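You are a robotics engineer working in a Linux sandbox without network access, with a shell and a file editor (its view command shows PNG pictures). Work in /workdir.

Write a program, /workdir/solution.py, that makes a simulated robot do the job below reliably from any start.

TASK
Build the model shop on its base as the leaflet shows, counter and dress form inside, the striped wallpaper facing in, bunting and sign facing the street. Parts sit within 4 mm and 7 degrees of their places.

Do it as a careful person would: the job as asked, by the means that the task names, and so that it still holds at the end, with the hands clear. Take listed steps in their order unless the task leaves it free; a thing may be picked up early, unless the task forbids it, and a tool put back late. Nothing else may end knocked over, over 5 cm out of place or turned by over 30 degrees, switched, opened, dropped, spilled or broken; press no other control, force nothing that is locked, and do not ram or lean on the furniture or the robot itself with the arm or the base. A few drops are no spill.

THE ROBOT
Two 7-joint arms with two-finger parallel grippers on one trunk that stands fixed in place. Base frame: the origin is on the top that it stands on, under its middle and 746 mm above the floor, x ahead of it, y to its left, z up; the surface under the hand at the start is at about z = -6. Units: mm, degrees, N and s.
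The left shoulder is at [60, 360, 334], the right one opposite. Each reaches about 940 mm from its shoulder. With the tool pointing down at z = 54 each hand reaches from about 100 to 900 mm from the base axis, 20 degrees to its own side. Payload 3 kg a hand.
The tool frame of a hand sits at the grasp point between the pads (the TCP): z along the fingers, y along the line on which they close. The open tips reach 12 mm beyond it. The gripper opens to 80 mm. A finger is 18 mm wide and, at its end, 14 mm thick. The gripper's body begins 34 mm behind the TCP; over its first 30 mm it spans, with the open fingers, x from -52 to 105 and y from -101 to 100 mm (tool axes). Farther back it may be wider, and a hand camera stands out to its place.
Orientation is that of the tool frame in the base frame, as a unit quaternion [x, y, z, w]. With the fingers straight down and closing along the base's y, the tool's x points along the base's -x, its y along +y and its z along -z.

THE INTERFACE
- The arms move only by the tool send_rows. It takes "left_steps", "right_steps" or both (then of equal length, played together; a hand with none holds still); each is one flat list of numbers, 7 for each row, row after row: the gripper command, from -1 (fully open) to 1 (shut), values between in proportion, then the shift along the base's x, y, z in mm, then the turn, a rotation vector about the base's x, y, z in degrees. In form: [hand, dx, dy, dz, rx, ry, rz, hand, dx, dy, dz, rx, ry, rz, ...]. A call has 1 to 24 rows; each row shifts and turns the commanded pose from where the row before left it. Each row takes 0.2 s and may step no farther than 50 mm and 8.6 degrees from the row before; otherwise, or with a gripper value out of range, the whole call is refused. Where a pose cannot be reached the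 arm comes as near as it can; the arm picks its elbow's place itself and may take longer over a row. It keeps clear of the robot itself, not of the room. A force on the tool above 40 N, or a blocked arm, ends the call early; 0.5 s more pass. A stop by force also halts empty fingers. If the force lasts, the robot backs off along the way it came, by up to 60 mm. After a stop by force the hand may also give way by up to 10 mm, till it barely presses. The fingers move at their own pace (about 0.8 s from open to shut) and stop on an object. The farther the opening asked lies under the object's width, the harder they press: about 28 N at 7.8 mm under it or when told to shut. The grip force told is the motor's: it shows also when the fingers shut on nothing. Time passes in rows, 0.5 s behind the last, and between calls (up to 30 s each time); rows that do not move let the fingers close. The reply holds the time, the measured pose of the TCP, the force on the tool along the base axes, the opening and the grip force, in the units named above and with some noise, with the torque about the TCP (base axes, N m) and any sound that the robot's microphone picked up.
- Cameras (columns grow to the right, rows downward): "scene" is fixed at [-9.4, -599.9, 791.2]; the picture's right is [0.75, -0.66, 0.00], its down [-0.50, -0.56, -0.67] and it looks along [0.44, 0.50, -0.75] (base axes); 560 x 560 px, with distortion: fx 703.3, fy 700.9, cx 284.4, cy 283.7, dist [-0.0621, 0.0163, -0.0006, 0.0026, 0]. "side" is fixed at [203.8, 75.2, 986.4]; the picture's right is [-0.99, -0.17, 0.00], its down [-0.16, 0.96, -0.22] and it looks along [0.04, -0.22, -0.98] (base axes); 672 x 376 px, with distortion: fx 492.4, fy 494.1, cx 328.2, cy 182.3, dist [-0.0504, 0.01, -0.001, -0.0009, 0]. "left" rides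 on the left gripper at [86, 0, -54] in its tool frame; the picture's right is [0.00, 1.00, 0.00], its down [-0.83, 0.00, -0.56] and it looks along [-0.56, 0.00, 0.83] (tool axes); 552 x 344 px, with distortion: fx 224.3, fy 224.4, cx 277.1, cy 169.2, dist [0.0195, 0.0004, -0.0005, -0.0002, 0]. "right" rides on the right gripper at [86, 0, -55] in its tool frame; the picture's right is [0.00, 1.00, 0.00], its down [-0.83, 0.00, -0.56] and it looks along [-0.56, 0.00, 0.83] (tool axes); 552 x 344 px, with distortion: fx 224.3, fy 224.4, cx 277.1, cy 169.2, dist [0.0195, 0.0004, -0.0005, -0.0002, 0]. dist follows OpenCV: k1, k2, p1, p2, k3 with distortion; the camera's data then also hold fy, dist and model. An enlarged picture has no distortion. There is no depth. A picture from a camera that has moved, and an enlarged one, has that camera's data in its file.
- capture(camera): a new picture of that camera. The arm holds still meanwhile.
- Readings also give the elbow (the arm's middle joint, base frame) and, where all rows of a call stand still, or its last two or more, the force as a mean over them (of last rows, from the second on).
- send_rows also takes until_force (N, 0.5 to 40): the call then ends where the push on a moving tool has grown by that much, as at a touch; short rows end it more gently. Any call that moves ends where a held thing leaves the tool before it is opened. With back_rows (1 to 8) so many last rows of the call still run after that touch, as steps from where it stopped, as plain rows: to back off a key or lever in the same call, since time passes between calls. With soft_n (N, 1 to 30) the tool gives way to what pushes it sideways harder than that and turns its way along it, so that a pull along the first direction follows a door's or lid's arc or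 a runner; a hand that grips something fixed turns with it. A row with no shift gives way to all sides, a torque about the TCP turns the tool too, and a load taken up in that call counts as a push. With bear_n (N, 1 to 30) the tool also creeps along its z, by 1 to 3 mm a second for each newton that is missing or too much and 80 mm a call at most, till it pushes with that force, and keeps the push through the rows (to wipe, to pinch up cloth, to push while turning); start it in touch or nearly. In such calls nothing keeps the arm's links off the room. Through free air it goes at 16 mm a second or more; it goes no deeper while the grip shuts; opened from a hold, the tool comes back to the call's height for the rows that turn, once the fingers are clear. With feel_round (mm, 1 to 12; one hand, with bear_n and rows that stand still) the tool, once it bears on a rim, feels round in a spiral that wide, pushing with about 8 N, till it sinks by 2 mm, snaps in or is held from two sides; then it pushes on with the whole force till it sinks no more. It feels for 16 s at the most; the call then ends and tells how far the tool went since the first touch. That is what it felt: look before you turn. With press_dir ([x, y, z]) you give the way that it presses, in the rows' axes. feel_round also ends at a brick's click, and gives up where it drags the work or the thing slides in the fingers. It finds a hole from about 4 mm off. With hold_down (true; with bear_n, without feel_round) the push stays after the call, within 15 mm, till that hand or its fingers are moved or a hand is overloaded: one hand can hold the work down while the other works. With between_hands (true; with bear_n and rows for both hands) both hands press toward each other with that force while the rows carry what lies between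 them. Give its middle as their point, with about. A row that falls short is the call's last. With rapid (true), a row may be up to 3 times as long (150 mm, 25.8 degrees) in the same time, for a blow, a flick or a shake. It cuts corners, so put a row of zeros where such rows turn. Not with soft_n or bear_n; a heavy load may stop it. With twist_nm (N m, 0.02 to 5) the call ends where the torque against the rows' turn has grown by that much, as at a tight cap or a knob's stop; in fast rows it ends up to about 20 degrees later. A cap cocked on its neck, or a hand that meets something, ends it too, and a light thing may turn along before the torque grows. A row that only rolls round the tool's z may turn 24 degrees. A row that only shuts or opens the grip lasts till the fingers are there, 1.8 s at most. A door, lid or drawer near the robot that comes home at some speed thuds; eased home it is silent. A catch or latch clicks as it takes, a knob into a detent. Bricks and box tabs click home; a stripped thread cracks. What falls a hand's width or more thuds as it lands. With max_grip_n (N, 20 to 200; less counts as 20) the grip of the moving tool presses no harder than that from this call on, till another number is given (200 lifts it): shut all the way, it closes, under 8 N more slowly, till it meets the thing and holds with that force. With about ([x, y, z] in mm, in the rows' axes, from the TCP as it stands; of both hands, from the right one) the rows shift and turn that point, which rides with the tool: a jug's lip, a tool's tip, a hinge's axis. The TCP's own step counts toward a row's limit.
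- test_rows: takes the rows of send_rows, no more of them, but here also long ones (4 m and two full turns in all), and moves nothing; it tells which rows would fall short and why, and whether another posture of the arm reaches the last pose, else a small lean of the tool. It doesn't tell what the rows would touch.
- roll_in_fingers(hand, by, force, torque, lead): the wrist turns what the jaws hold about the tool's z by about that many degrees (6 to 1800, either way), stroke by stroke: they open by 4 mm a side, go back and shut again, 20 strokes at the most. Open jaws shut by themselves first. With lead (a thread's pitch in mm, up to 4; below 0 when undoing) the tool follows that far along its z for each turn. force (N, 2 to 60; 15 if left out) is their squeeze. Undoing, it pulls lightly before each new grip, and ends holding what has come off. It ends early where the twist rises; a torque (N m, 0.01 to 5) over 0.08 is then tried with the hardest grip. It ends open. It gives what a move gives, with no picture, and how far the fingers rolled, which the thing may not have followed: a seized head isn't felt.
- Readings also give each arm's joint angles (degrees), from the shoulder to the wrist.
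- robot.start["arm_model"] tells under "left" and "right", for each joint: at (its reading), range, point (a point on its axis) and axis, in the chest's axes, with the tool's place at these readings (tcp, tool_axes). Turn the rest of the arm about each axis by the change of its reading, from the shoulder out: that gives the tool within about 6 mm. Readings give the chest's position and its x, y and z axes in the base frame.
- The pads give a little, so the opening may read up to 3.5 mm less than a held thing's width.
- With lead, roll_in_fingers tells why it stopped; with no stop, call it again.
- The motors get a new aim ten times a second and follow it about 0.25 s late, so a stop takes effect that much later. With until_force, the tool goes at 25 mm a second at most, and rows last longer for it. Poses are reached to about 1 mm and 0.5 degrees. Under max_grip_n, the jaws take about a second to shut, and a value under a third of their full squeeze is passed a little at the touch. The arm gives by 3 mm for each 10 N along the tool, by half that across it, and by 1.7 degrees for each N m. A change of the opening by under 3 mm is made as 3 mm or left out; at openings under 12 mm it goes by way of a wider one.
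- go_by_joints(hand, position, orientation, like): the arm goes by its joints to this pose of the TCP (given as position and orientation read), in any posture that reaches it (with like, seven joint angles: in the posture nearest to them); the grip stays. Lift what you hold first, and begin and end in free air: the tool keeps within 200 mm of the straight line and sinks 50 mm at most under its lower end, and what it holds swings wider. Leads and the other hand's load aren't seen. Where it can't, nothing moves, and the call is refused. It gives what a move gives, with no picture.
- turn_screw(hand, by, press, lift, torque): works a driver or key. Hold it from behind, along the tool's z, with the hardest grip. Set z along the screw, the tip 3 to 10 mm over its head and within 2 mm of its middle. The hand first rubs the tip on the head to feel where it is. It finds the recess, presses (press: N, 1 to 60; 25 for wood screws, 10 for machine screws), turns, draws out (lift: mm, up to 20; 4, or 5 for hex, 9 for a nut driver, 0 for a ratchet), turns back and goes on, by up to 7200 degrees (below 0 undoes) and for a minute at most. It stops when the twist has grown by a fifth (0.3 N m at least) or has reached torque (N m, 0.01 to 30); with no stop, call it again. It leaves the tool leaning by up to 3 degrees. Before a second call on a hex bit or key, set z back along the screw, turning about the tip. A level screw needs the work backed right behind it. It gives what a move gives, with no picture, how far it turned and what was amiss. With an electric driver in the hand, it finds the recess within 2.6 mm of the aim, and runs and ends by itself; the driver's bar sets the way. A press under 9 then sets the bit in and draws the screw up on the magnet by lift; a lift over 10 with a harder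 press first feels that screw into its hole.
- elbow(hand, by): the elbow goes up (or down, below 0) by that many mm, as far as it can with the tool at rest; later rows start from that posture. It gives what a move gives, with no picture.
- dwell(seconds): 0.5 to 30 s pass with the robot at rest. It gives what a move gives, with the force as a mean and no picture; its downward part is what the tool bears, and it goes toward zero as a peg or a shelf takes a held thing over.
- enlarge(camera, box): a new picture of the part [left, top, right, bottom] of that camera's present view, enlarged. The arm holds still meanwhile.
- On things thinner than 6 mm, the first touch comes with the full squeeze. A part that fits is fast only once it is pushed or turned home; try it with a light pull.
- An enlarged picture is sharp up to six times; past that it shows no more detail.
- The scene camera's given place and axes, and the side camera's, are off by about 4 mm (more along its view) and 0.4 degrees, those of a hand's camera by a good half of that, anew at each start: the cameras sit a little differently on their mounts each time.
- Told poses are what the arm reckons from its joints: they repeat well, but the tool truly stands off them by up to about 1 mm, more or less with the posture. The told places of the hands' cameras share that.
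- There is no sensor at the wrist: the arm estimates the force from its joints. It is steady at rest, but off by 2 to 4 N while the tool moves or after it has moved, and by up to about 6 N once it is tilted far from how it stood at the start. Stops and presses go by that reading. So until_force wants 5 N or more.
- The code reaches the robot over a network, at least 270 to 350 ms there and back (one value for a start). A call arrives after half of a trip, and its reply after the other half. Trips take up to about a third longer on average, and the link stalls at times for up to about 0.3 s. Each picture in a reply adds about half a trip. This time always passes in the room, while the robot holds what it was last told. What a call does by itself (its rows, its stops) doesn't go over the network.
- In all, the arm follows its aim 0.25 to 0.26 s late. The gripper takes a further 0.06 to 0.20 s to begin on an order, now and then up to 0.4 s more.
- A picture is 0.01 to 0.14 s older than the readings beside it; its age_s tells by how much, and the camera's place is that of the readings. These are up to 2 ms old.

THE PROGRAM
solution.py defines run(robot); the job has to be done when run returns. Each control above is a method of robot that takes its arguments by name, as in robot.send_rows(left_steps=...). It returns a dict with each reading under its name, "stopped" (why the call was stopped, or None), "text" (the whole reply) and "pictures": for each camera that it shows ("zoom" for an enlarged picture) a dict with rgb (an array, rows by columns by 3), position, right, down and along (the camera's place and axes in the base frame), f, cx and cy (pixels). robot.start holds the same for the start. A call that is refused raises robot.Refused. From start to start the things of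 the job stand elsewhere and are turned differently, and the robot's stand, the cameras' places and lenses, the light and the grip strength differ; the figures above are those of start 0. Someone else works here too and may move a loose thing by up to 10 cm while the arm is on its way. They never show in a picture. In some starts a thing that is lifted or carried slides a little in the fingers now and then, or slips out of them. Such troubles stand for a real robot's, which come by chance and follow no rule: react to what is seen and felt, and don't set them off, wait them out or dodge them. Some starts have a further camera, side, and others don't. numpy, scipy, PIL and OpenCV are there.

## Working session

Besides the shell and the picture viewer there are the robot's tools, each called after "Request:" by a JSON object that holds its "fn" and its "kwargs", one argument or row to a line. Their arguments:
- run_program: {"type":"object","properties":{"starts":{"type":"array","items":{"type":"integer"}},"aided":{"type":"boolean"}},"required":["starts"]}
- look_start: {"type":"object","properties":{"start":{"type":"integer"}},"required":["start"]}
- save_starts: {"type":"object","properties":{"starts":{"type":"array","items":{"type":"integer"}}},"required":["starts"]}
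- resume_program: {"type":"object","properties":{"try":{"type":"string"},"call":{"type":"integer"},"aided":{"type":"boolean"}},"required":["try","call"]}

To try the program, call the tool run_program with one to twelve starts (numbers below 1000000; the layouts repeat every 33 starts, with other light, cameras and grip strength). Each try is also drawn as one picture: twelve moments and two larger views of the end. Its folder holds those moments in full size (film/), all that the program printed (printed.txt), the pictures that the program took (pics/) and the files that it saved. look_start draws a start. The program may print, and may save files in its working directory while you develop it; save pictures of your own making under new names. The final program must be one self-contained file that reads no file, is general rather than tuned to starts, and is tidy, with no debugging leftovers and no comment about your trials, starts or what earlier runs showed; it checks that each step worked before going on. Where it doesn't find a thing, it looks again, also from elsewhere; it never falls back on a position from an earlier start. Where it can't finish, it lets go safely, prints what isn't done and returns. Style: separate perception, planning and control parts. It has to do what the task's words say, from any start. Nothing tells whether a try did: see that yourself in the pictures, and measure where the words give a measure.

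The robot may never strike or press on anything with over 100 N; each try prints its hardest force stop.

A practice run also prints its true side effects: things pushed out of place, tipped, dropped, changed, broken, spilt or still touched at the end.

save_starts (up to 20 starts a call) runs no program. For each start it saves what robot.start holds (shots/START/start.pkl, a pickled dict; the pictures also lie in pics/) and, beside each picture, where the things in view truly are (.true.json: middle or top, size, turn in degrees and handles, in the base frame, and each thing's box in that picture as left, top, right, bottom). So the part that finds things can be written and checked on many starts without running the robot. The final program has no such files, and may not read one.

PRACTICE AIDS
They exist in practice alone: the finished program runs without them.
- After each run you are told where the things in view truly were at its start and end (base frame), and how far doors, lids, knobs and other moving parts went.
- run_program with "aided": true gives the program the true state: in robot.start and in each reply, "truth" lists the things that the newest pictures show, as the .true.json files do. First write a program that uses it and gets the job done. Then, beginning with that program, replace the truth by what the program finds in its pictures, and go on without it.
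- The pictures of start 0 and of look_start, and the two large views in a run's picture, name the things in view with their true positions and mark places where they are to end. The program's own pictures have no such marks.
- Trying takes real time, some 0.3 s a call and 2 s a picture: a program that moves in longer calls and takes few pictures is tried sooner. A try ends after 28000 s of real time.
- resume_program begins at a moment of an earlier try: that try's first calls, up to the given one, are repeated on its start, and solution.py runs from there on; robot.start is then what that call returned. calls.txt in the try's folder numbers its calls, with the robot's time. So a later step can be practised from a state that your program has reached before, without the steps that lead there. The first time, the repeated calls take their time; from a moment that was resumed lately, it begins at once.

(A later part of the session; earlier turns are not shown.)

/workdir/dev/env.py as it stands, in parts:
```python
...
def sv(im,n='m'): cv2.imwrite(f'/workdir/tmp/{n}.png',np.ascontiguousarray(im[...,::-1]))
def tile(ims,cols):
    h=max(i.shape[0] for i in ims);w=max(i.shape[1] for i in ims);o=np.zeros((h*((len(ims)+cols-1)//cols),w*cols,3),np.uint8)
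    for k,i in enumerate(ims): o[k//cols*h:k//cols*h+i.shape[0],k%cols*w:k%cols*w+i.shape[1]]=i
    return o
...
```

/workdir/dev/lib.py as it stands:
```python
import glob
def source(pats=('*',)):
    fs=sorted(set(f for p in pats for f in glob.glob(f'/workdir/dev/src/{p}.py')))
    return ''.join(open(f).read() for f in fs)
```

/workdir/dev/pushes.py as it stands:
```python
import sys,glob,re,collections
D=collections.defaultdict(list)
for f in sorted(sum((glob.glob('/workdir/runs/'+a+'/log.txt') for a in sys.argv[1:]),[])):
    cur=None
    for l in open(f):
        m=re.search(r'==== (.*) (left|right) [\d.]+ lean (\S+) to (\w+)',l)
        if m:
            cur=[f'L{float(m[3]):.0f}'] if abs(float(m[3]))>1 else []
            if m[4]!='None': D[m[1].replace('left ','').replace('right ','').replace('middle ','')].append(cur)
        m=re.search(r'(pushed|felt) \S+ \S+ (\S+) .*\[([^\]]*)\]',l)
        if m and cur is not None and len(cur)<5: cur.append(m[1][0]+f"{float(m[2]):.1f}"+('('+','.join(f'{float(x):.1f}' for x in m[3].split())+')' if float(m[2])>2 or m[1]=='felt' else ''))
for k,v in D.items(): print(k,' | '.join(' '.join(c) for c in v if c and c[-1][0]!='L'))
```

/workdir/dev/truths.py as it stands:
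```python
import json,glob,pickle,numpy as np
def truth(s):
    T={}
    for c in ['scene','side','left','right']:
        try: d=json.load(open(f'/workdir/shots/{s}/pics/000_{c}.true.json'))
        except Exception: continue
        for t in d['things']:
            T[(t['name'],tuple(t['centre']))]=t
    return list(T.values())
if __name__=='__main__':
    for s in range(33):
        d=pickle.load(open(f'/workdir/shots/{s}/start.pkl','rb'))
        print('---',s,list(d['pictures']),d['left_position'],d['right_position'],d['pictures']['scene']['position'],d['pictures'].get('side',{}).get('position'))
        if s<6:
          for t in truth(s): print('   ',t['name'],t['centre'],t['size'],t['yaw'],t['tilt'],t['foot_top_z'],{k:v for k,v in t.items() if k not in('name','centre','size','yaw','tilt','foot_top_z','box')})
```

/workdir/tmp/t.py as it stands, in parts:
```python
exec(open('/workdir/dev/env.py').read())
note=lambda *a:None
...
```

```bash
cd /workdir && python3 -c "
import cv2,numpy as np
ims=[cv2.resize(cv2.imread('runs/032_start10/film/'+f)[200:420,220:480],None,fx=2.4,fy=2.4,interpolation=cv2.INTER_CUBIC) for f in ['06_1180s.png','11_3699s.png']]
cv2.imwrite('tmp/m.png',np.hstack(ims))"; awk '$2>940 && $2<1200' runs/032_start10/calls.txt | awk '{printf "%s:%d:%s ",$1,$2,substr($4,1,2)}' | cut -c1-2500; ls runs/032_start10/pics | sed -n '500,506p'
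```

```text
560:940:en 561:940:en 562:941:en 563:941:en 564:942:en 565:943:en 566:957:go 567:958:en 568:962:go 569:965:go 570:966:en 571:969:go 572:969:en 573:1001:se 574:1004:go 575:1007:go 576:1009:go 577:1012:go 578:1012:te 579:1013:en 580:1015:se 581:1016:en 582:1019:se 583:1019:en 584:1021:se 585:1023:se 586:1024:se 587:1027:se 588:1030:go 589:1030:en 590:1031:en 591:1031:te 592:1032:se 593:1037:se 594:1040:se 595:1040:en 596:1041:en 597:1046:go 598:1046:en 599:1047:en 600:1052:go 601:1053:se 602:1057:se 603:1059:se 604:1061:se 605:1063:se 606:1063:en 607:1064:en 608:1067:go 609:1070:go 610:1074:go 611:1077:go 612:1077:en 613:1078:en 614:1078:en 615:1079:en 616:1080:en 617:1080:en 618:1086:go 619:1087:en 620:1087:en 621:1088:en 622:1089:en 623:1089:en 624:1090:en 625:1093:go 626:1093:en 627:1094:en 628:1094:en 629:1095:en 630:1095:en 631:1096:en 632:1110:go 633:1111:en 634:1117:go 635:1117:en 636:1120:go 637:1123:go 638:1124:en 639:1131:go 640:1135:go 641:1135:en 642:1139:go 643:1139:en 644:1144:go 645:1144:en 646:1152:go 647:1155:go 648:1156:en 649:1158:go 650:1160:go 651:1161:en 652:1166:go 653:1166:en 654:1173:go 655:1173:en 656:1177:go 657:1180:go 658:1180:en 659:1185:go 660:1186:en 661:1193:go 662:1197:go 663:1197:en 664:1198:en 665:1198:en 666:1199:en 
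1316_zoom.png
1317_zoom.json
1317_zoom.png
1318_zoom.json
1318_zoom.png
1319_zoom.json
1319_zoom.png
```

View /workdir/tmp/m.png

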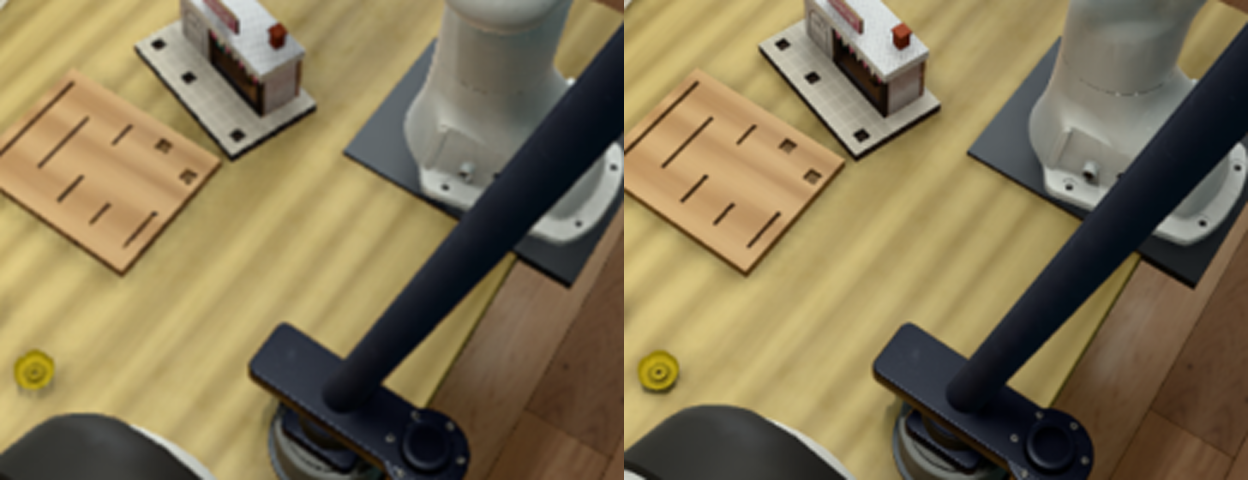

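```bash
cd /workdir && ls runs/032_start10/pics | grep -E "^(58[3-9]|59[0-9]|60[0-9]|61[0-9])_.*png" | tr '\n' ' '; python3 -c "
import cv2,numpy as np,glob
exec(open('dev/env.py').read())
ims=[]
for k in (583,589,595,598,606,607):
    f=glob.glob(f'runs/032_start10/pics/{k:03d}_*.png')
    if f: im=cv2.imread(f[0])[::-1,::-1,::-1].copy();cv2.putText(im,str(k),(5,20),0,.6,(255,0,255),2);ims.append(im)
sv(tile(ims,3))"
```

```text
586_zoom.png 588_zoom.png 589_zoom.png 597_zoom.png 598_zoom.png 599_zoom.png 600_zoom.png 601_zoom.png 602_zoom.png 604_zoom.png 605_zoom.png 606_zoom.png 607_zoom.png 608_zoom.png 609_zoom.png 611_zoom.png 612_zoom.png 613_zoom.png 614_zoom.png 615_zoom.png 616_zoom.png 619_zoom.png 
```

View /workdir/tmp/m.png

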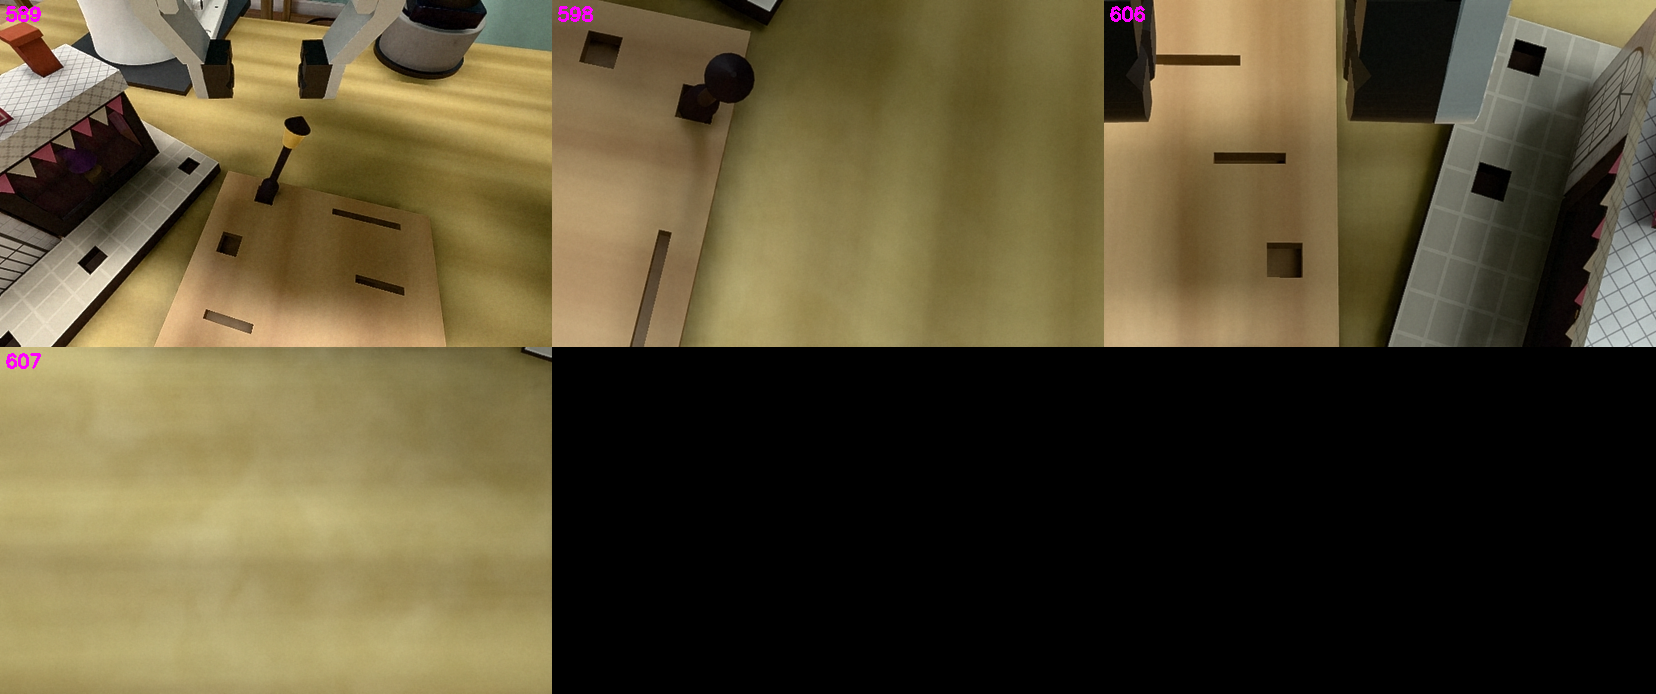

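```bash
cd /workdir && cat > dev/pics.py <<'E'
exec(open('/workdir/dev/env.py').read())
ims=[];a,b=map(int,sys.argv[2:4]);k=float(sys.argv[4]) if len(sys.argv)>4 else .5
for n in range(a,b+1):
    f=glob.glob(f'/workdir/runs/{sys.argv[1]}/pics/{n:03d}_*.png')
    if f: im=cv2.resize(cv2.imread(f[0])[::-1,::-1,::-1],None,fx=k,fy=k,interpolation=cv2.INTER_AREA);cv2.putText(im,str(n),(5,14),0,.45,(255,0,255),1);ims.append(im)
sv(tile(ims,int(2.5/k)))
E
python3 dev/pics.py 032_start10 586 622; cat runs/032_start10/pics/599_zoom.json | head -c 600; grep -c enlarge runs/032_start10/calls.txt
```

```text
{"position": [237.2, -18.3, 319.8], "right": [0.9761, 0.2174, -0.0015], "down": [0.2019, -0.9038, 0.3774], "along": [0.0807, -0.3686, -0.926], "f": 856.9, "cx": 403.3, "cy": -8.8, "age_s": 0.105}1102
```

View /workdir/tmp/m.png

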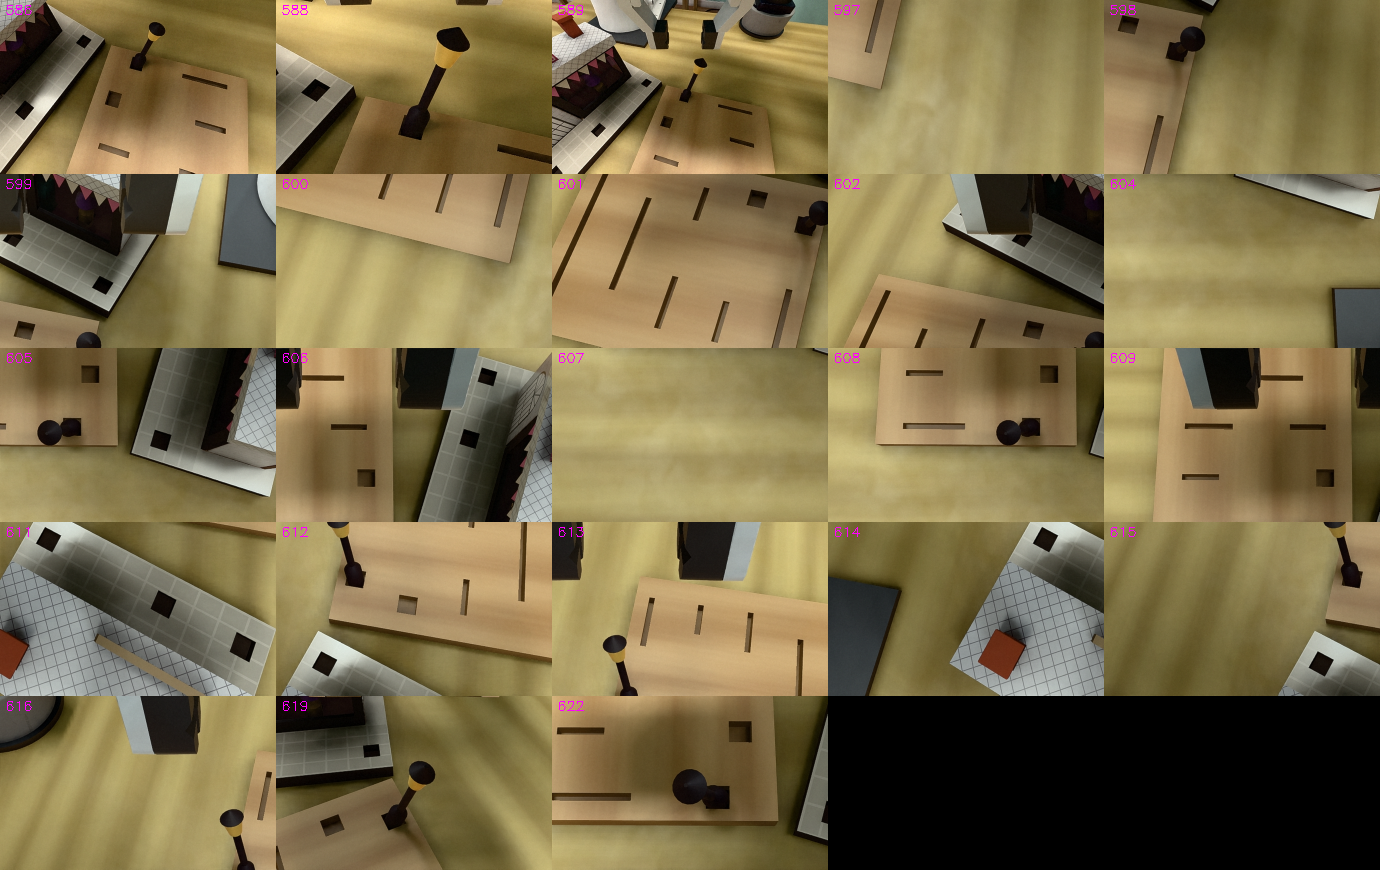

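```bash
cd /workdir && python3 dev/pics.py 032_start10 628 684
```

```text
(no output)
```

View /workdir/tmp/m.png

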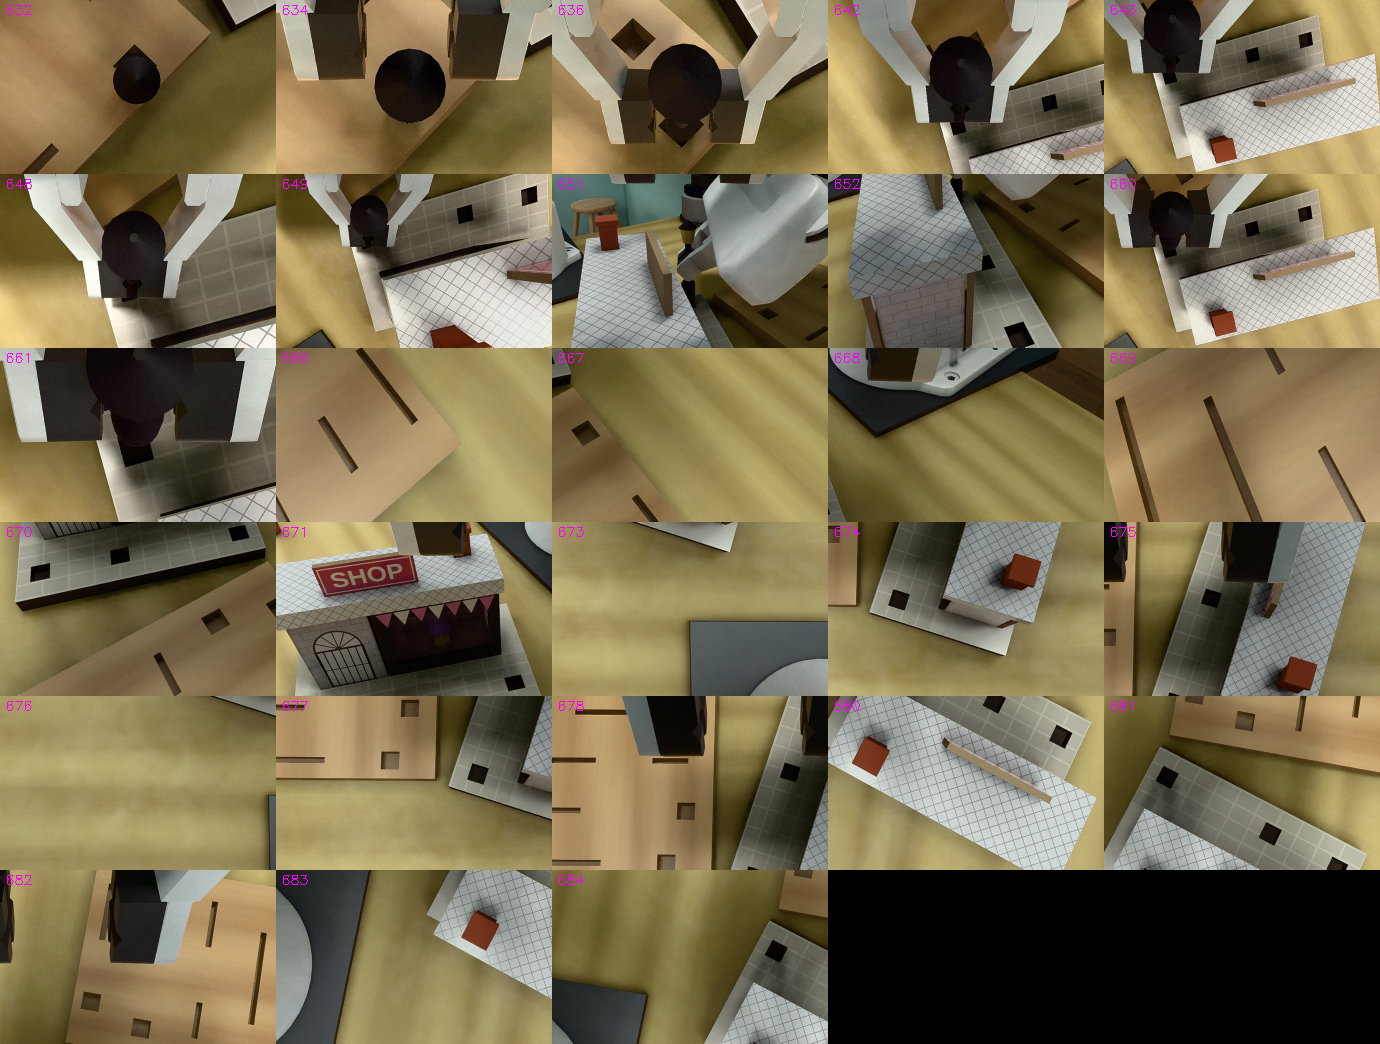

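```bash
cd /workdir && cat runs/031_*/log.txt | awk '$2=="EXP"{n[$4" "$3]++;s[$4" "$3]+=$5}END{for(k in n)print k,s[k]"/"n[k]}' | sort | paste - - - - ; python3 dev/pushes.py '027*' '028*' '030*' | cut -c1-900; grep -h "EXP . lamp" runs/031_*/log.txt | awk '{printf "%s%s ",$3,$5}'; sed -n 525,548p runs/032_start10/calls.txt | tr '\n' ';'
```

```text
chimney A 2/19	chimney B 13/19	chimney C 16/19	chimney D 15/19
counter A 7/20	counter B 16/20	counter C 17/20	counter D 18/20
lamp A 19/35	lamp B 20/35	lamp C 20/34	lamp D 19/34
left_pot A 6/8	left_pot B 6/8	left_pot C 8/8	left_pot D 6/8
left_wall A 6/16	left_wall B 11/16	left_wall C 11/16	left_wall D 12/16
middle_pot A 6/10	middle_pot B 5/10	middle_pot C 8/11	middle_pot D 9/11
sign A 11/16	sign B 14/16	sign C 14/16	sign D 14/16
stand A 6/16	stand B 10/16	stand C 13/16	stand D 12/16
counter p0.7 | p0.1 | L-12 p0.2 | L12 p0.0 | p0.1 | L-12 p-0.3 | p7.7(-0.0,0.2) p0.2 | L40 p7.5(0.0,0.1) p7.6(0.1,-0.2) p7.6(0.1,-0.2) p8.5(0.3,0.4) | L12 p7.5(-0.2,0.1) p7.6(-0.4,0.1) p7.8(-0.4,-0.5) p7.6(-0.5,0.3) | L-12 p8.8(0.1,0.5) p8.8(0.1,0.5) p8.2(0.2,0.1) p8.2(0.5,0.9)
stand p0.7 | p-0.0 | L-12 p-0.3 | L-22 p8.2(-0.2,-0.2) p-0.3 | p8.4(0.3,0.2) p8.5(0.2,0.4) p8.5(0.3,0.1) p-0.7 | L12 p0.6 | L12 p-0.3 | L-22 p-0.1 | p6.7(-0.1,0.6) p-0.8
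dress form p0.6 | L-22 p0.9 | p-0.4 | L12 p-0.4 | L12 p-0.4 | L30 p-0.6 | p0.1 | p-0.4 | L12 p-0.0
long wall L22 p-0.2 | p-0.1 | p0.1 | p-0.1 | L12 p-0.1 | p0.2 | p0.1 | p6.8(-0.2,0.3) p7.0(-0.2,0.7) p-0.0 | L12 p0.3 | p0.0
wall p0.1 | L12 p0.3 | L12 p7.1(0.1,-0.1) p7.1(0.1,-0.0) p7.0(0.3,-0.3) p0.1 | p7.2(-0.0,0.3) p7.4(-0.2,-0.1) p7.3(-0.0,-0.3) p0.4 | L-12 p7.5(0.3,0.3) p7.5(0.5,0.2) p-0.3 | p-0.1 | p0.0 | L-22 p-0.3 | p8.1(-0.5,0.1) p0.1 | p-0.1 | p-0.0 | p7.0(-0.3,0.5) p0.0 | L12 p-0.2 | p-0.1 | L12 p-0.3 | L-12 p-0.0 | p0.0 | L-12 p7.4(-0.3,-0.2) p0.2 | p-0.2
window p0.1 | p-0.1 | p0.1 | p0.1 | p0.1 | p-0.0 | L12 p-0.3 | p-0.2 | p-0.1 | p-0.1
gate p0.2 | p-0.1 | p0.1 | p0.1 | p0.0 | p-0.1 | p7.3(-0.0,-0.4) p7.6(-0.1,-0.3) p7.4(-0.0,-0.2) p0.4 | p0.1 | L-12 p-0.2
roof L-12 p0.3 | p-0.5 | L12 p0.0 | p0.3 | L-12 p0.2 | p0.2 | p-0.0 | p0.2
chimney L22 p9.8(-0.5,0.7) p9.6(0.3,0.0) p10.1(-0.3,-0.0) p8.7(0.9,0.7) | p-0.2 | p-0.5 | p9.0(-0.5,-0.1) p9.0(-0.4,0.4) p8.4(-0.1,-0.0) p8.6(-0.1,0.2) p8.9(-1.2,-0.2) | p0.5 | L-22 p9.5(-0.3,0.1) p9.1(-0.3,0.1) p8.9(-0.0,0.3) p9.0(-0.2,0.7) | L-30 p8.0(0.4,0.5) p8.0(0.0,0.1) p0.1 | p8.0(0.1,-0.1) p6.9(0.5,0.6) p6.7(0.4,0.0) p8.0(-0.2,0.7) p7.8(-0.8,-0.1) | L-22 p-0.3
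sign p0.1 | L12 p0.0 | p-0.5 | p8.1(-0.3,0.1) p8.1(-0.2,0.2) p-0.1 | p-0.2 | p0.1 | p-0.2 | L-22 p-0.2
lamp p1.7 p2.0(0.3,1.4) | L12 p10.3(0.2,0.8) p10.1(0.2,0.1) p10.2(0.8,0.3) p10.9(0.8,0.9) | L14 p1.0 | L12 p1.0 p1.0 | p9.2(0.1,0.1) p1.1 p1.2 | L-12 p0.7 | L12 p0.6 | p1.4 p1.5 | p9.9(-0.2,0.7) p1.3 p1.4 | p1.1 p0.8
pot L30 p8.9(-0.1,-0.3) p0.4 | L30 p9.1(0.7,-0.5) p9.5(0.4,0.1) p0.5 | L30 p7.5(-0.2,0.0) p-0.8 | L30 p-0.2 | L30 p8.2(-0.3,0.1) p8.4(-0.2,-0.0) p8.3(-0.2,-0.5) p8.1(0.1,0.2) | L30 p0.1 | L30 p-0.2 | L40 p9.1(-0.4,-0.9) p9.0(-0.6,-0.7) p8.9(-0.7,-0.8) p-0.1 | L-40 p0.7 | L30 p7.8(0.1,-0.6) p8.0(-0.1,-0.4) p8.0(0.0,-0.2) p8.0(0.2,0.5) | L30 p8.1(-0.2,-0.1) p8.1(-0.2,-0.2) p8.5(-0.1,-0.5) p7.4(0.2,0.2) | L30 p7.3(-0.2,0.3) p-0.3 | L30 p-0.4 | L30 p7.2(-0.6,-0.3) p7.3(-0.7,-0.3) p7.0(-0.4,-0.2) | L32 p7.9(-0.7,-0.3) p7.8(-0.9,-0.6) p7.8(-1.0,-0.5) p7.5(-0.3,-0.1) | L30 p8.6(0.1,0.8) p0.4 | L30 p8.7(0.2,0.8) p8.5(0.4,0.6) p8.1(0.3,0.2) p7.6(0.6,0.2)
D0 A0 B0 C0 D0 B0 A0 C0 B0 D0 A0 C0 A0 D0 C0 B0 A0 C0 D0 B0 B0 D0 C0 A0 A0 C0 D0 B0 B0 C0 D0 A0 A0 B0 D0 C0 A0 B0 D0 C0 C1 B1 A1 D1 B0 C0 D0 A0 D1 A0 B1 C1 D1 B1 C1 A1 A0 B1 B0 A0 C0 D0 D0 A0 B0 C0 D0 B0 A0 C0 B0 D0 A1 C1 A1 D1 C1 B1 A1 C1 D1 B1 B1 D1 C1 A1 A1 C1 D1 B1 B1 C1 D1 A1 A1 B1 D1 C1 A1 B1 D1 C1 C1 B1 A1 D1 B1 C1 D1 A1 A1 D1 C1 B1 B1 D1 A1 C1 A1 D1 C1 B1 A1 B1 C1 D1 B1 A1 C1 D1 A1 B1 C1 D1 B1 A1 D1 C1 525 895.0 s send_rows;526 896.0 s send_rows;527 897.8 s send_rows;528 899.5 s send_rows;529 900.8 s send_rows;530 901.2 s enlarge;531 901.8 s enlarge;532 904.0 s send_rows;533 906.1 s go_by_joints;534 906.5 s test_rows;535 907.0 s enlarge;536 909.1 s send_rows;537 909.8 s enlarge;538 910.4 s enlarge;539 913.1 s send_rows;540 914.8 s send_rows;541 916.7 s send_rows;542 918.7 s go_by_joints;543 920.5 s go_by_joints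;544 923.6 s go_by_joints;545 926.0 s go_by_joints;546 926.4 s enlarge;547 927.0 s enlarge;548 927.6 s enlarge;
```

```bash
cd /workdir && cat dev/src/34_find*; grep -n "fit_pose\|fit_held" dev/src/*.py | cut -c1-170
```

```text
# =============================================================================
# Perception: finding things
# =============================================================================

FAINT_EDGE = 0.01
OUTLINE_POINTS = 48
BATCH = 30000
ON_LEVEL, ANY_WAY = np.array([1, 1, 0, 0, 0, 1]), np.ones(6)
ARM_ERROR = (0.5, 0.5, 0.5, 0, 0, 0)
PRINT_CONTRAST = 0.04
SPHERE = np.array([(np.sqrt(1 - z * z) * np.cos(2.4 * k), np.sqrt(1 - z * z) * np.sin(2.4 * k), z)
                   for k, z in enumerate(np.linspace(-1, 1, 300))], np.float32)


def stitched(tiles):
    """One picture from enlarged parts of the same view."""
    focal = tiles[0].focal
    low = np.min([-tile.centre * focal / tile.focal for tile in tiles], 0)
    high = np.max([(tile.size - tile.centre) * focal / tile.focal for tile in tiles], 0)
    whole = copy.copy(tiles[0])
    whole.centre, whole.size = -low, (high - low).astype(int)
    rays = (np.stack(np.meshgrid(*map(np.arange, whole.size)), -1) - whole.centre) / focal
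    total = weight = 1e-6
    for tile in tiles:
        pixels = rays * tile.focal + tile.centre
        share = np.clip(np.minimum(pixels + 1, tile.size - pixels), 0, 30).prod(-1)[..., None]
        total, weight = total + share * tile.sample(tile.rgb, pixels), weight + share
    whole.rgb = np.round(total / weight).astype(np.uint8)
    return whole


def best_first(sightings):
    return sorted(sightings, key=first, reverse=True)


@cache
def outline(shape, direction):
    """Short pieces of the edges that are seen from one of the SPHERE's directions: their starts, then their ends."""
    edges = edges_facing(shape, 500 * SPHERE[direction])
    spread = np.cumsum(norm(np.cross(edges.along, SPHERE[direction])))
    edges = edges[np.searchsorted(spread, (np.arange(OUTLINE_POINTS) + 0.5) * spread[-1] / OUTLINE_POINTS)]
    return np.float32(np.r_[edges.points, edges.points + edges.along])


class Evidence:
    """The edges in a picture of a level, apart from those that known blocks hide or explain.

    Each pixel holds the cosine and sine of twice its edge's direction, by the edge's clearness, so that
    clutter without a common direction sums to nothing.
    """

    def __init__(self, picture, level, known):
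        self.picture, self.camera, self.blurred = picture, picture.camera, {}
        self.density = picture.focal / norm(picture.on_level(picture.size / 2, level) - self.camera[:3, 3])
        slopes = (np.gradient(np.log(colour + 0.02)) for colour in cv2.split(picture.smooth_light))
        edges = sum((down - 1j * right) ** 2 for down, right in slopes) / 3
        slope = np.sqrt(np.abs(edges)) + 1e-6
        ridge = np.maximum(slope - cv2.GaussianBlur(slope, (0, 0), 3.0), 0) ** 2
        edges *= ridge / (cv2.dilate(ridge, np.ones((3, 3))) + FAINT_EDGE ** 2) / slope ** 2
        coarse = np.dstack(np.meshgrid(*(np.linspace(2, end - 3, int(end / self.density / 2.5)) for end in picture.size)))
        hiders = picture.robot + known
        hidden = [hiders.hide(self.camera[:3, 3], row, 1) for row in picture.on_level(coarse, level)]
        self.open = cv2.resize(1 - np.float32(hidden), tuple(picture.size))
        self.edges = np.dstack([edges.real, edges.imag]).astype(np.float32) * self.open[..., None]

    def field(self, blur):
        """The edges, spread by that many mm, and as a third channel whether the view is open."""
        if blur not in self.blurred:
            spread = max(blur * self.density, 1.0)
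            edges = cv2.GaussianBlur(self.edges, (0, 0), spread) * np.float32(np.hypot(1.2, spread))
            self.blurred = {blur: np.dstack([edges / np.maximum(norm(edges), 1)[..., None], self.open])}
        return self.blurred[blur]

    def votes(self, thing, poses, blur):
        """For each pose, how much of the thing's outline lies on edges, and how much of it is in view."""
        seen = np.float32(inverse(self.camera) @ poses)
        turns, origins = seen[:, :3, :3], seen[:, None, :3, 3]
        eyes = -(origins @ turns)[:, 0] - thing.box().poses[0, :3, 3]
        directions, index = np.unique((np.float32(eyes) @ SPHERE.T).argmax(1), return_inverse=True)
        pieces = np.array([outline(thing.shape, k) for k in directions])
        points = np.float32(pieces * thing.scale)[index] @ turns.transpose(0, 2, 1) + origins
        starts, ends = np.split((points[..., 0] + 1j * points[..., 1]) / np.maximum(points[..., 2], 1), 2, axis=1)
        pixels = np.complex64(starts * self.picture.focal + complex(*self.picture.centre))
        along = (ends - starts) ** 2
        found = cv2.remap(self.field(blur), pixels.real, pixels.imag, cv2.INTER_NEAREST)
        agree = (found[..., 0] * along.real + found[..., 1] * along.imag) / (np.abs(along) + 1e-12)
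        return agree.mean(1), found[..., 2].mean(1)

    def colours(self, points):
        """The sum of the colours at each row of points, as far as they are in view."""
        pixels = self.picture.project(points)
        shown = self.picture.inside(pixels) * self.picture.sample(self.open, pixels)
        return (self.picture.sample(self.picture.rgb, pixels) * shown[..., None]).sum(1)


@cache
def stances(shape):
    """The turns at which a shape can rest on a level; upright first."""
    points = shape.rings.reshape(-1, 3) - (shape.top + shape.bottom) / 2 * UP
    found = [np.eye(4)]
    for axis in np.eye(3)[:1 if shape.round else 2]:
        tilts = [pose(0, 0, 0, *axis * angle) for angle in range(190 if shape.round else 360)]
        heights = np.array([-apply(tilt, points)[:, 2].min() for tilt in tilts])
        found += [tilts[k] for k in range(8, len(tilts) - 8) if heights[k] <= heights[k - 8:k + 9].min()]
    return np.array(found)


def settled(shape, T):
    """The pose, taken to a stance if it is near one; a round shape is spun so that its x is level."""
    down = T[:3, :3] @ max(stances(shape)[:, 2, :3], key=lambda up: up @ T[2, :3])
    middle, tilt = pose(*apply(T, (shape.top + shape.bottom) / 2 * UP)), angle_between(down, UP)
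    if np.radians(tilt) * max(shape.top, *shape.half) < 3:
        T = middle @ pose(0, 0, 0, *unit(np.cross(down, UP)) * tilt) @ inverse(middle) @ T
    return T @ pose(rz=np.degrees(np.arctan2(-T[2, 0], T[2, 1])) * shape.round)


def print_contrast(part, picture, blockers):
    """The side of a panel that a picture shows, and how strongly pink and pale take turns along it; None if unseen."""
    eye = picture.camera[:3, 3]
    facing = unit(eye - part.middle) @ part.pose[:3, 1]
    along = np.arange(6 - part.shape.half[0], part.shape.half[0] - 6, 0.5)
    points = apply(part.pose, part.scale * np.array([[(x, 2 * np.sign(facing), part.shape.top - z) for x in along]
                                                     for z in (9, 10, 11, 12)]))
    pixels = picture.project(points)
    shown = (picture.inside(pixels) & ~(picture.robot + blockers).hide(eye, points, 1)).all(0)
    if abs(facing) < 0.35 or shown.mean() < 0.4:
        return None
    light = picture.sample(picture.smooth_light, pixels).mean(0)[shown] + 0.005
    redness = np.log(light[:, 0] / light[:, 1])
    return np.sign(facing), np.median(np.abs(redness - ndimage.gaussian_filter1d(redness, 12)))


class Finder:
    """Finds things in a set of pictures."""

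    def __init__(self, world, pictures):
        self.world, self.pictures, self.random = world, pictures, np.random.default_rng(0)

    def strewn(self, thing, turns, area, count):
        """Batches of poses of a thing at rest in an area (two opposite corners), at one of the turns and any heading."""
        random, rim = self.random, thing.shape.rings.reshape(-1, 3) * thing.scale
        relief, probes = self.world.relief(thing), random.dirichlet(np.full(len(rim), 2 / len(rim)), 30) @ rim
        for _ in range(count // BATCH):
            poses = turns[random.integers(len(turns), size=BATCH)]
            poses[:, :3, :3] = Rotation.from_rotvec(random.uniform(0, 2 * np.pi, (BATCH, 1)) * UP).as_matrix() @ poses[:, :3, :3]
            poses[:, :2, 3] = random.uniform(*area, (BATCH, 2)) - poses[:, :2, :3] @ thing.box().poses[0, :3, 3]
            poses[:, 2, 3] = -(poses[:, 2, :3] @ rim.T).min(1)
            points = probes @ poses[:, :3, :3].swapaxes(1, 2) + poses[:, None, :3, 3]
            clear = np.maximum(points[..., 2] - 2 * thing.box().halves.min(), 0)
            poses[:, 2, 3] += np.maximum((at_cells(relief, points) - clear).max(1), self.world.table)
            yield poses

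    def likeness(self, thing, poses, evidence, blur):
        """How well the pictures bear out each pose of a thing, with the largest of its riders."""
        riders = sorted(self.world.riders(thing), key=lambda part: -part.shape.half[0])[:3]
        votes = np.zeros((2, len(poses)))
        for member in [thing, *riders]:
            own = poses if member is thing else poses @ self.world.offset(member, thing)
            for view in evidence:
                near = np.flatnonzero(view.picture.inside(view.picture.project(own[:, :3, 3]), -300))
                for start in range(0, len(near), 4000):
                    chunk = near[start:start + 4000]
                    votes[:, chunk] += view.votes(member, own[chunk], blur)
        return votes[0] / (votes[1] + 0.3 * (1 + len(riders)))

    def possible(self, thing, poses, evidence):
        """Which poses keep out of the other things, and show the thing's hue."""
        box = thing.box()
        fits = self.world.others(thing).gaps(poses @ box.poses, np.repeat(box.halves, len(poses), 0)) > -8
        if thing.shape.hue is not None:
            heights = np.linspace(0.15, 0.85, 6)[:, None] * thing.shape.top * thing.scale
            colours = sum(view.colours(poses[:, None, :3, 3] + heights * poses[:, None, :3, 2]) for view in evidence)
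            hue, saturation, _ = cv2.cvtColor(np.float32([colours]), cv2.COLOR_RGB2HSV)[0].T
            fits &= (np.abs(wrap(hue - thing.shape.hue)) < 40) & (saturation > 0.25)
        return fits

    def climb(self, thing, batches, evidence, blur, freedom):
        """The likeliest poses near the given ones that differ from each other, with their likeness; the best first."""
        middle, size = thing.box().poses[0], norm(thing.box().halves[0])
        poses, scores = np.empty((0, 4, 4)), []
        for batch in batches:
            poses, scores = np.r_[poses, batch], np.r_[scores, self.likeness(thing, batch, evidence, blur)]
            order = np.argsort(-scores)[:10000]
            poses, scores = poses[order], scores[order]
        if not len(poses) or not len(poses := poses[self.possible(thing, poses, evidence)]):
            return []
        for count, blur in zip((1500, 600, 300, 200, 150, 150), np.geomspace(blur, 1, 3).repeat(2)):
            trials = np.repeat([poses[:count] @ middle], 10, 0)
            nudges = self.random.normal(0, 0.7 * blur, (9, trials.shape[1], 6)) * freedom
            turns = Rotation.from_rotvec(nudges[..., 3:].reshape(-1, 3) / size).as_matrix()
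            trials[1:, :, :3, :3] = turns.reshape(9, -1, 3, 3) @ trials[1:, :, :3, :3]
            trials[1:, :, :3, 3] += nudges[..., :3]
            trials = trials @ inverse(middle)
            scores = self.likeness(thing, trials.reshape(-1, 4, 4), evidence, blur).reshape(10, -1)
            order = np.argsort(-scores.max(0))
            poses, scores = trials[scores.argmax(0)[order], order], scores.max(0)[order]
        marks = np.c_[poses[:, :3, 3], size * poses[:, :3, 2], size * poses[:, :3, 0] * bool(thing.shape.holes)]
        distinct = []
        for k in np.flatnonzero(self.possible(thing, poses, evidence)):
            if all(norm(marks[k] - marks[other]) > 10 for other in distinct):
                distinct.append(k)
        return list(zip(scores[distinct], poses[distinct]))

    def fitted(self, thing, T, freedom):
        """(share of its edges that are met, pose) of a thing that is fitted from the pose T."""
        world = self.world.imagined()
        twin = world.things[thing.name]
        world.move(twin, T)
        blockers, middle = world.blockers(twin), pose(*twin.middle)
        fit = fit_pose(twin, self.pictures, freedom * (3, 3, 3, 6, 6, 6), blockers, (3, 2, 1.2, 1.2), middle)
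        fit.met = [met for picture in self.pictures
                   for met in fit_pose(copy.copy(twin), [picture], ARM_ERROR, blockers, (1.5, 0.7), middle).met]
        return fit.share, twin.pose

    def sightings(self, thing, batches, freedom=ANY_WAY, guesses=()):
        """(merit, pose) of where a thing may be, near the poses in the batches or at the guesses; the best first."""
        world, blur = self.world, np.clip(norm(thing.box().halves[0]) / 14, 2, 6)
        known = blocks(part for part in world.parts
                       if part is not thing and not part.shape.holes and part not in world.riders(thing))
        evidence = [Evidence(picture, world.table, known) for picture in self.pictures]
        found = []
        for likeness, T in self.climb(thing, batches if evidence else [], evidence, blur, freedom)[:8] + [(0, T) for T in guesses]:
            share, T = self.fitted(thing, T, freedom)
            found.append((share + max(likeness, *self.likeness(thing, T[None], evidence, 1.0)) / 2, T))
        return best_first(found)

    def upright(self, thing, area):
        return self.sightings(thing, self.strewn(thing, stances(thing.shape)[:1], area, 150000), ON_LEVEL)

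    def anyhow(self, thing, area, count=270000, guesses=()):
        """Sightings of a thing that may stand, lie, lean or stick in one of its holes."""
        if not isinstance(thing, Part):
            return self.upright(thing, area)
        level = stances(thing.shape)
        leaning = level[self.random.integers(len(level), size=20000)]
        tilts = self.random.normal(0, 0.3, (len(leaning), 3)) * self.random.choice([0.5, 2], (len(leaning), 1))
        leaning[:, :3, :3] = Rotation.from_rotvec(tilts).as_matrix() @ leaning[:, :3, :3]
        found = best_first(self.sightings(thing, self.strewn(thing, level, area, count), ON_LEVEL)
                           + self.sightings(thing, self.strewn(thing, leaning, area, 2 * count)))
        seeds = [*guesses, *(T for _, T in found[:5]), *(goal.pose(goal.turns[0]) for goal in self.world.sockets(thing))]
        return best_first(found + self.sightings(thing, [np.repeat([T], 20, 0) for T in seeds], guesses=guesses))

    def facing(self, part, T):
        """The pose of a panel, turned round if the pictures show its print on the other side."""
        twin, vote = replace(part, pose=T), 0.0
        for picture in self.pictures:
            if seen := print_contrast(twin, picture, self.world.blockers(part)):
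                note("  face", part.name, *seen)  #DBG
                vote += seen[0] * np.log(seen[1] / PRINT_CONTRAST)
        return T @ pose(rz=180) if vote * part.printed < 0 else T

dev/src/32_edges.py:190:def fit_pose(thing, pictures, sigmas, blockers, reaches, frame):
dev/src/32_edges.py:204:    return fit_pose(thing, pictures, (3, 3, 0.8, 0.1, 0.1, 3), blockers, reaches, pose(*thing.pose[:3, 3]))
dev/src/32_edges.py:207:def fit_held(part, tool, picture, sigmas, blockers, reaches, sags=(0,), swings=(0,)):
dev/src/32_edges.py:214:        fit = fit_pose(part, [picture], np.maximum(sigmas, (0, 0, 1.5 * bool(sag), 0, 0, 0)), blockers, reaches, pads)
dev/src/34_find.py:211:        fit = fit_pose(twin, self.pictures, freedom * (3, 3, 3, 6, 6, 6), blockers, (3, 2, 1.2, 1.2), middle)
dev/src/34_find.py:213:                   for met in fit_pose(copy.copy(twin), [picture], ARM_ERROR, blockers, (1.5, 0.7), middle).met]
dev/src/70_eyes.py:170:            fit = fit_pose(twin, [picture], (0.5, 0.5, 0.8, 2, 2, 1), self.world.blockers(part), WIDE[1:], part.pose)
dev/src/70_eyes.py:198:        fit = fit_held(part, tool, picture, sigmas, blockers, reaches, **guesses)
```

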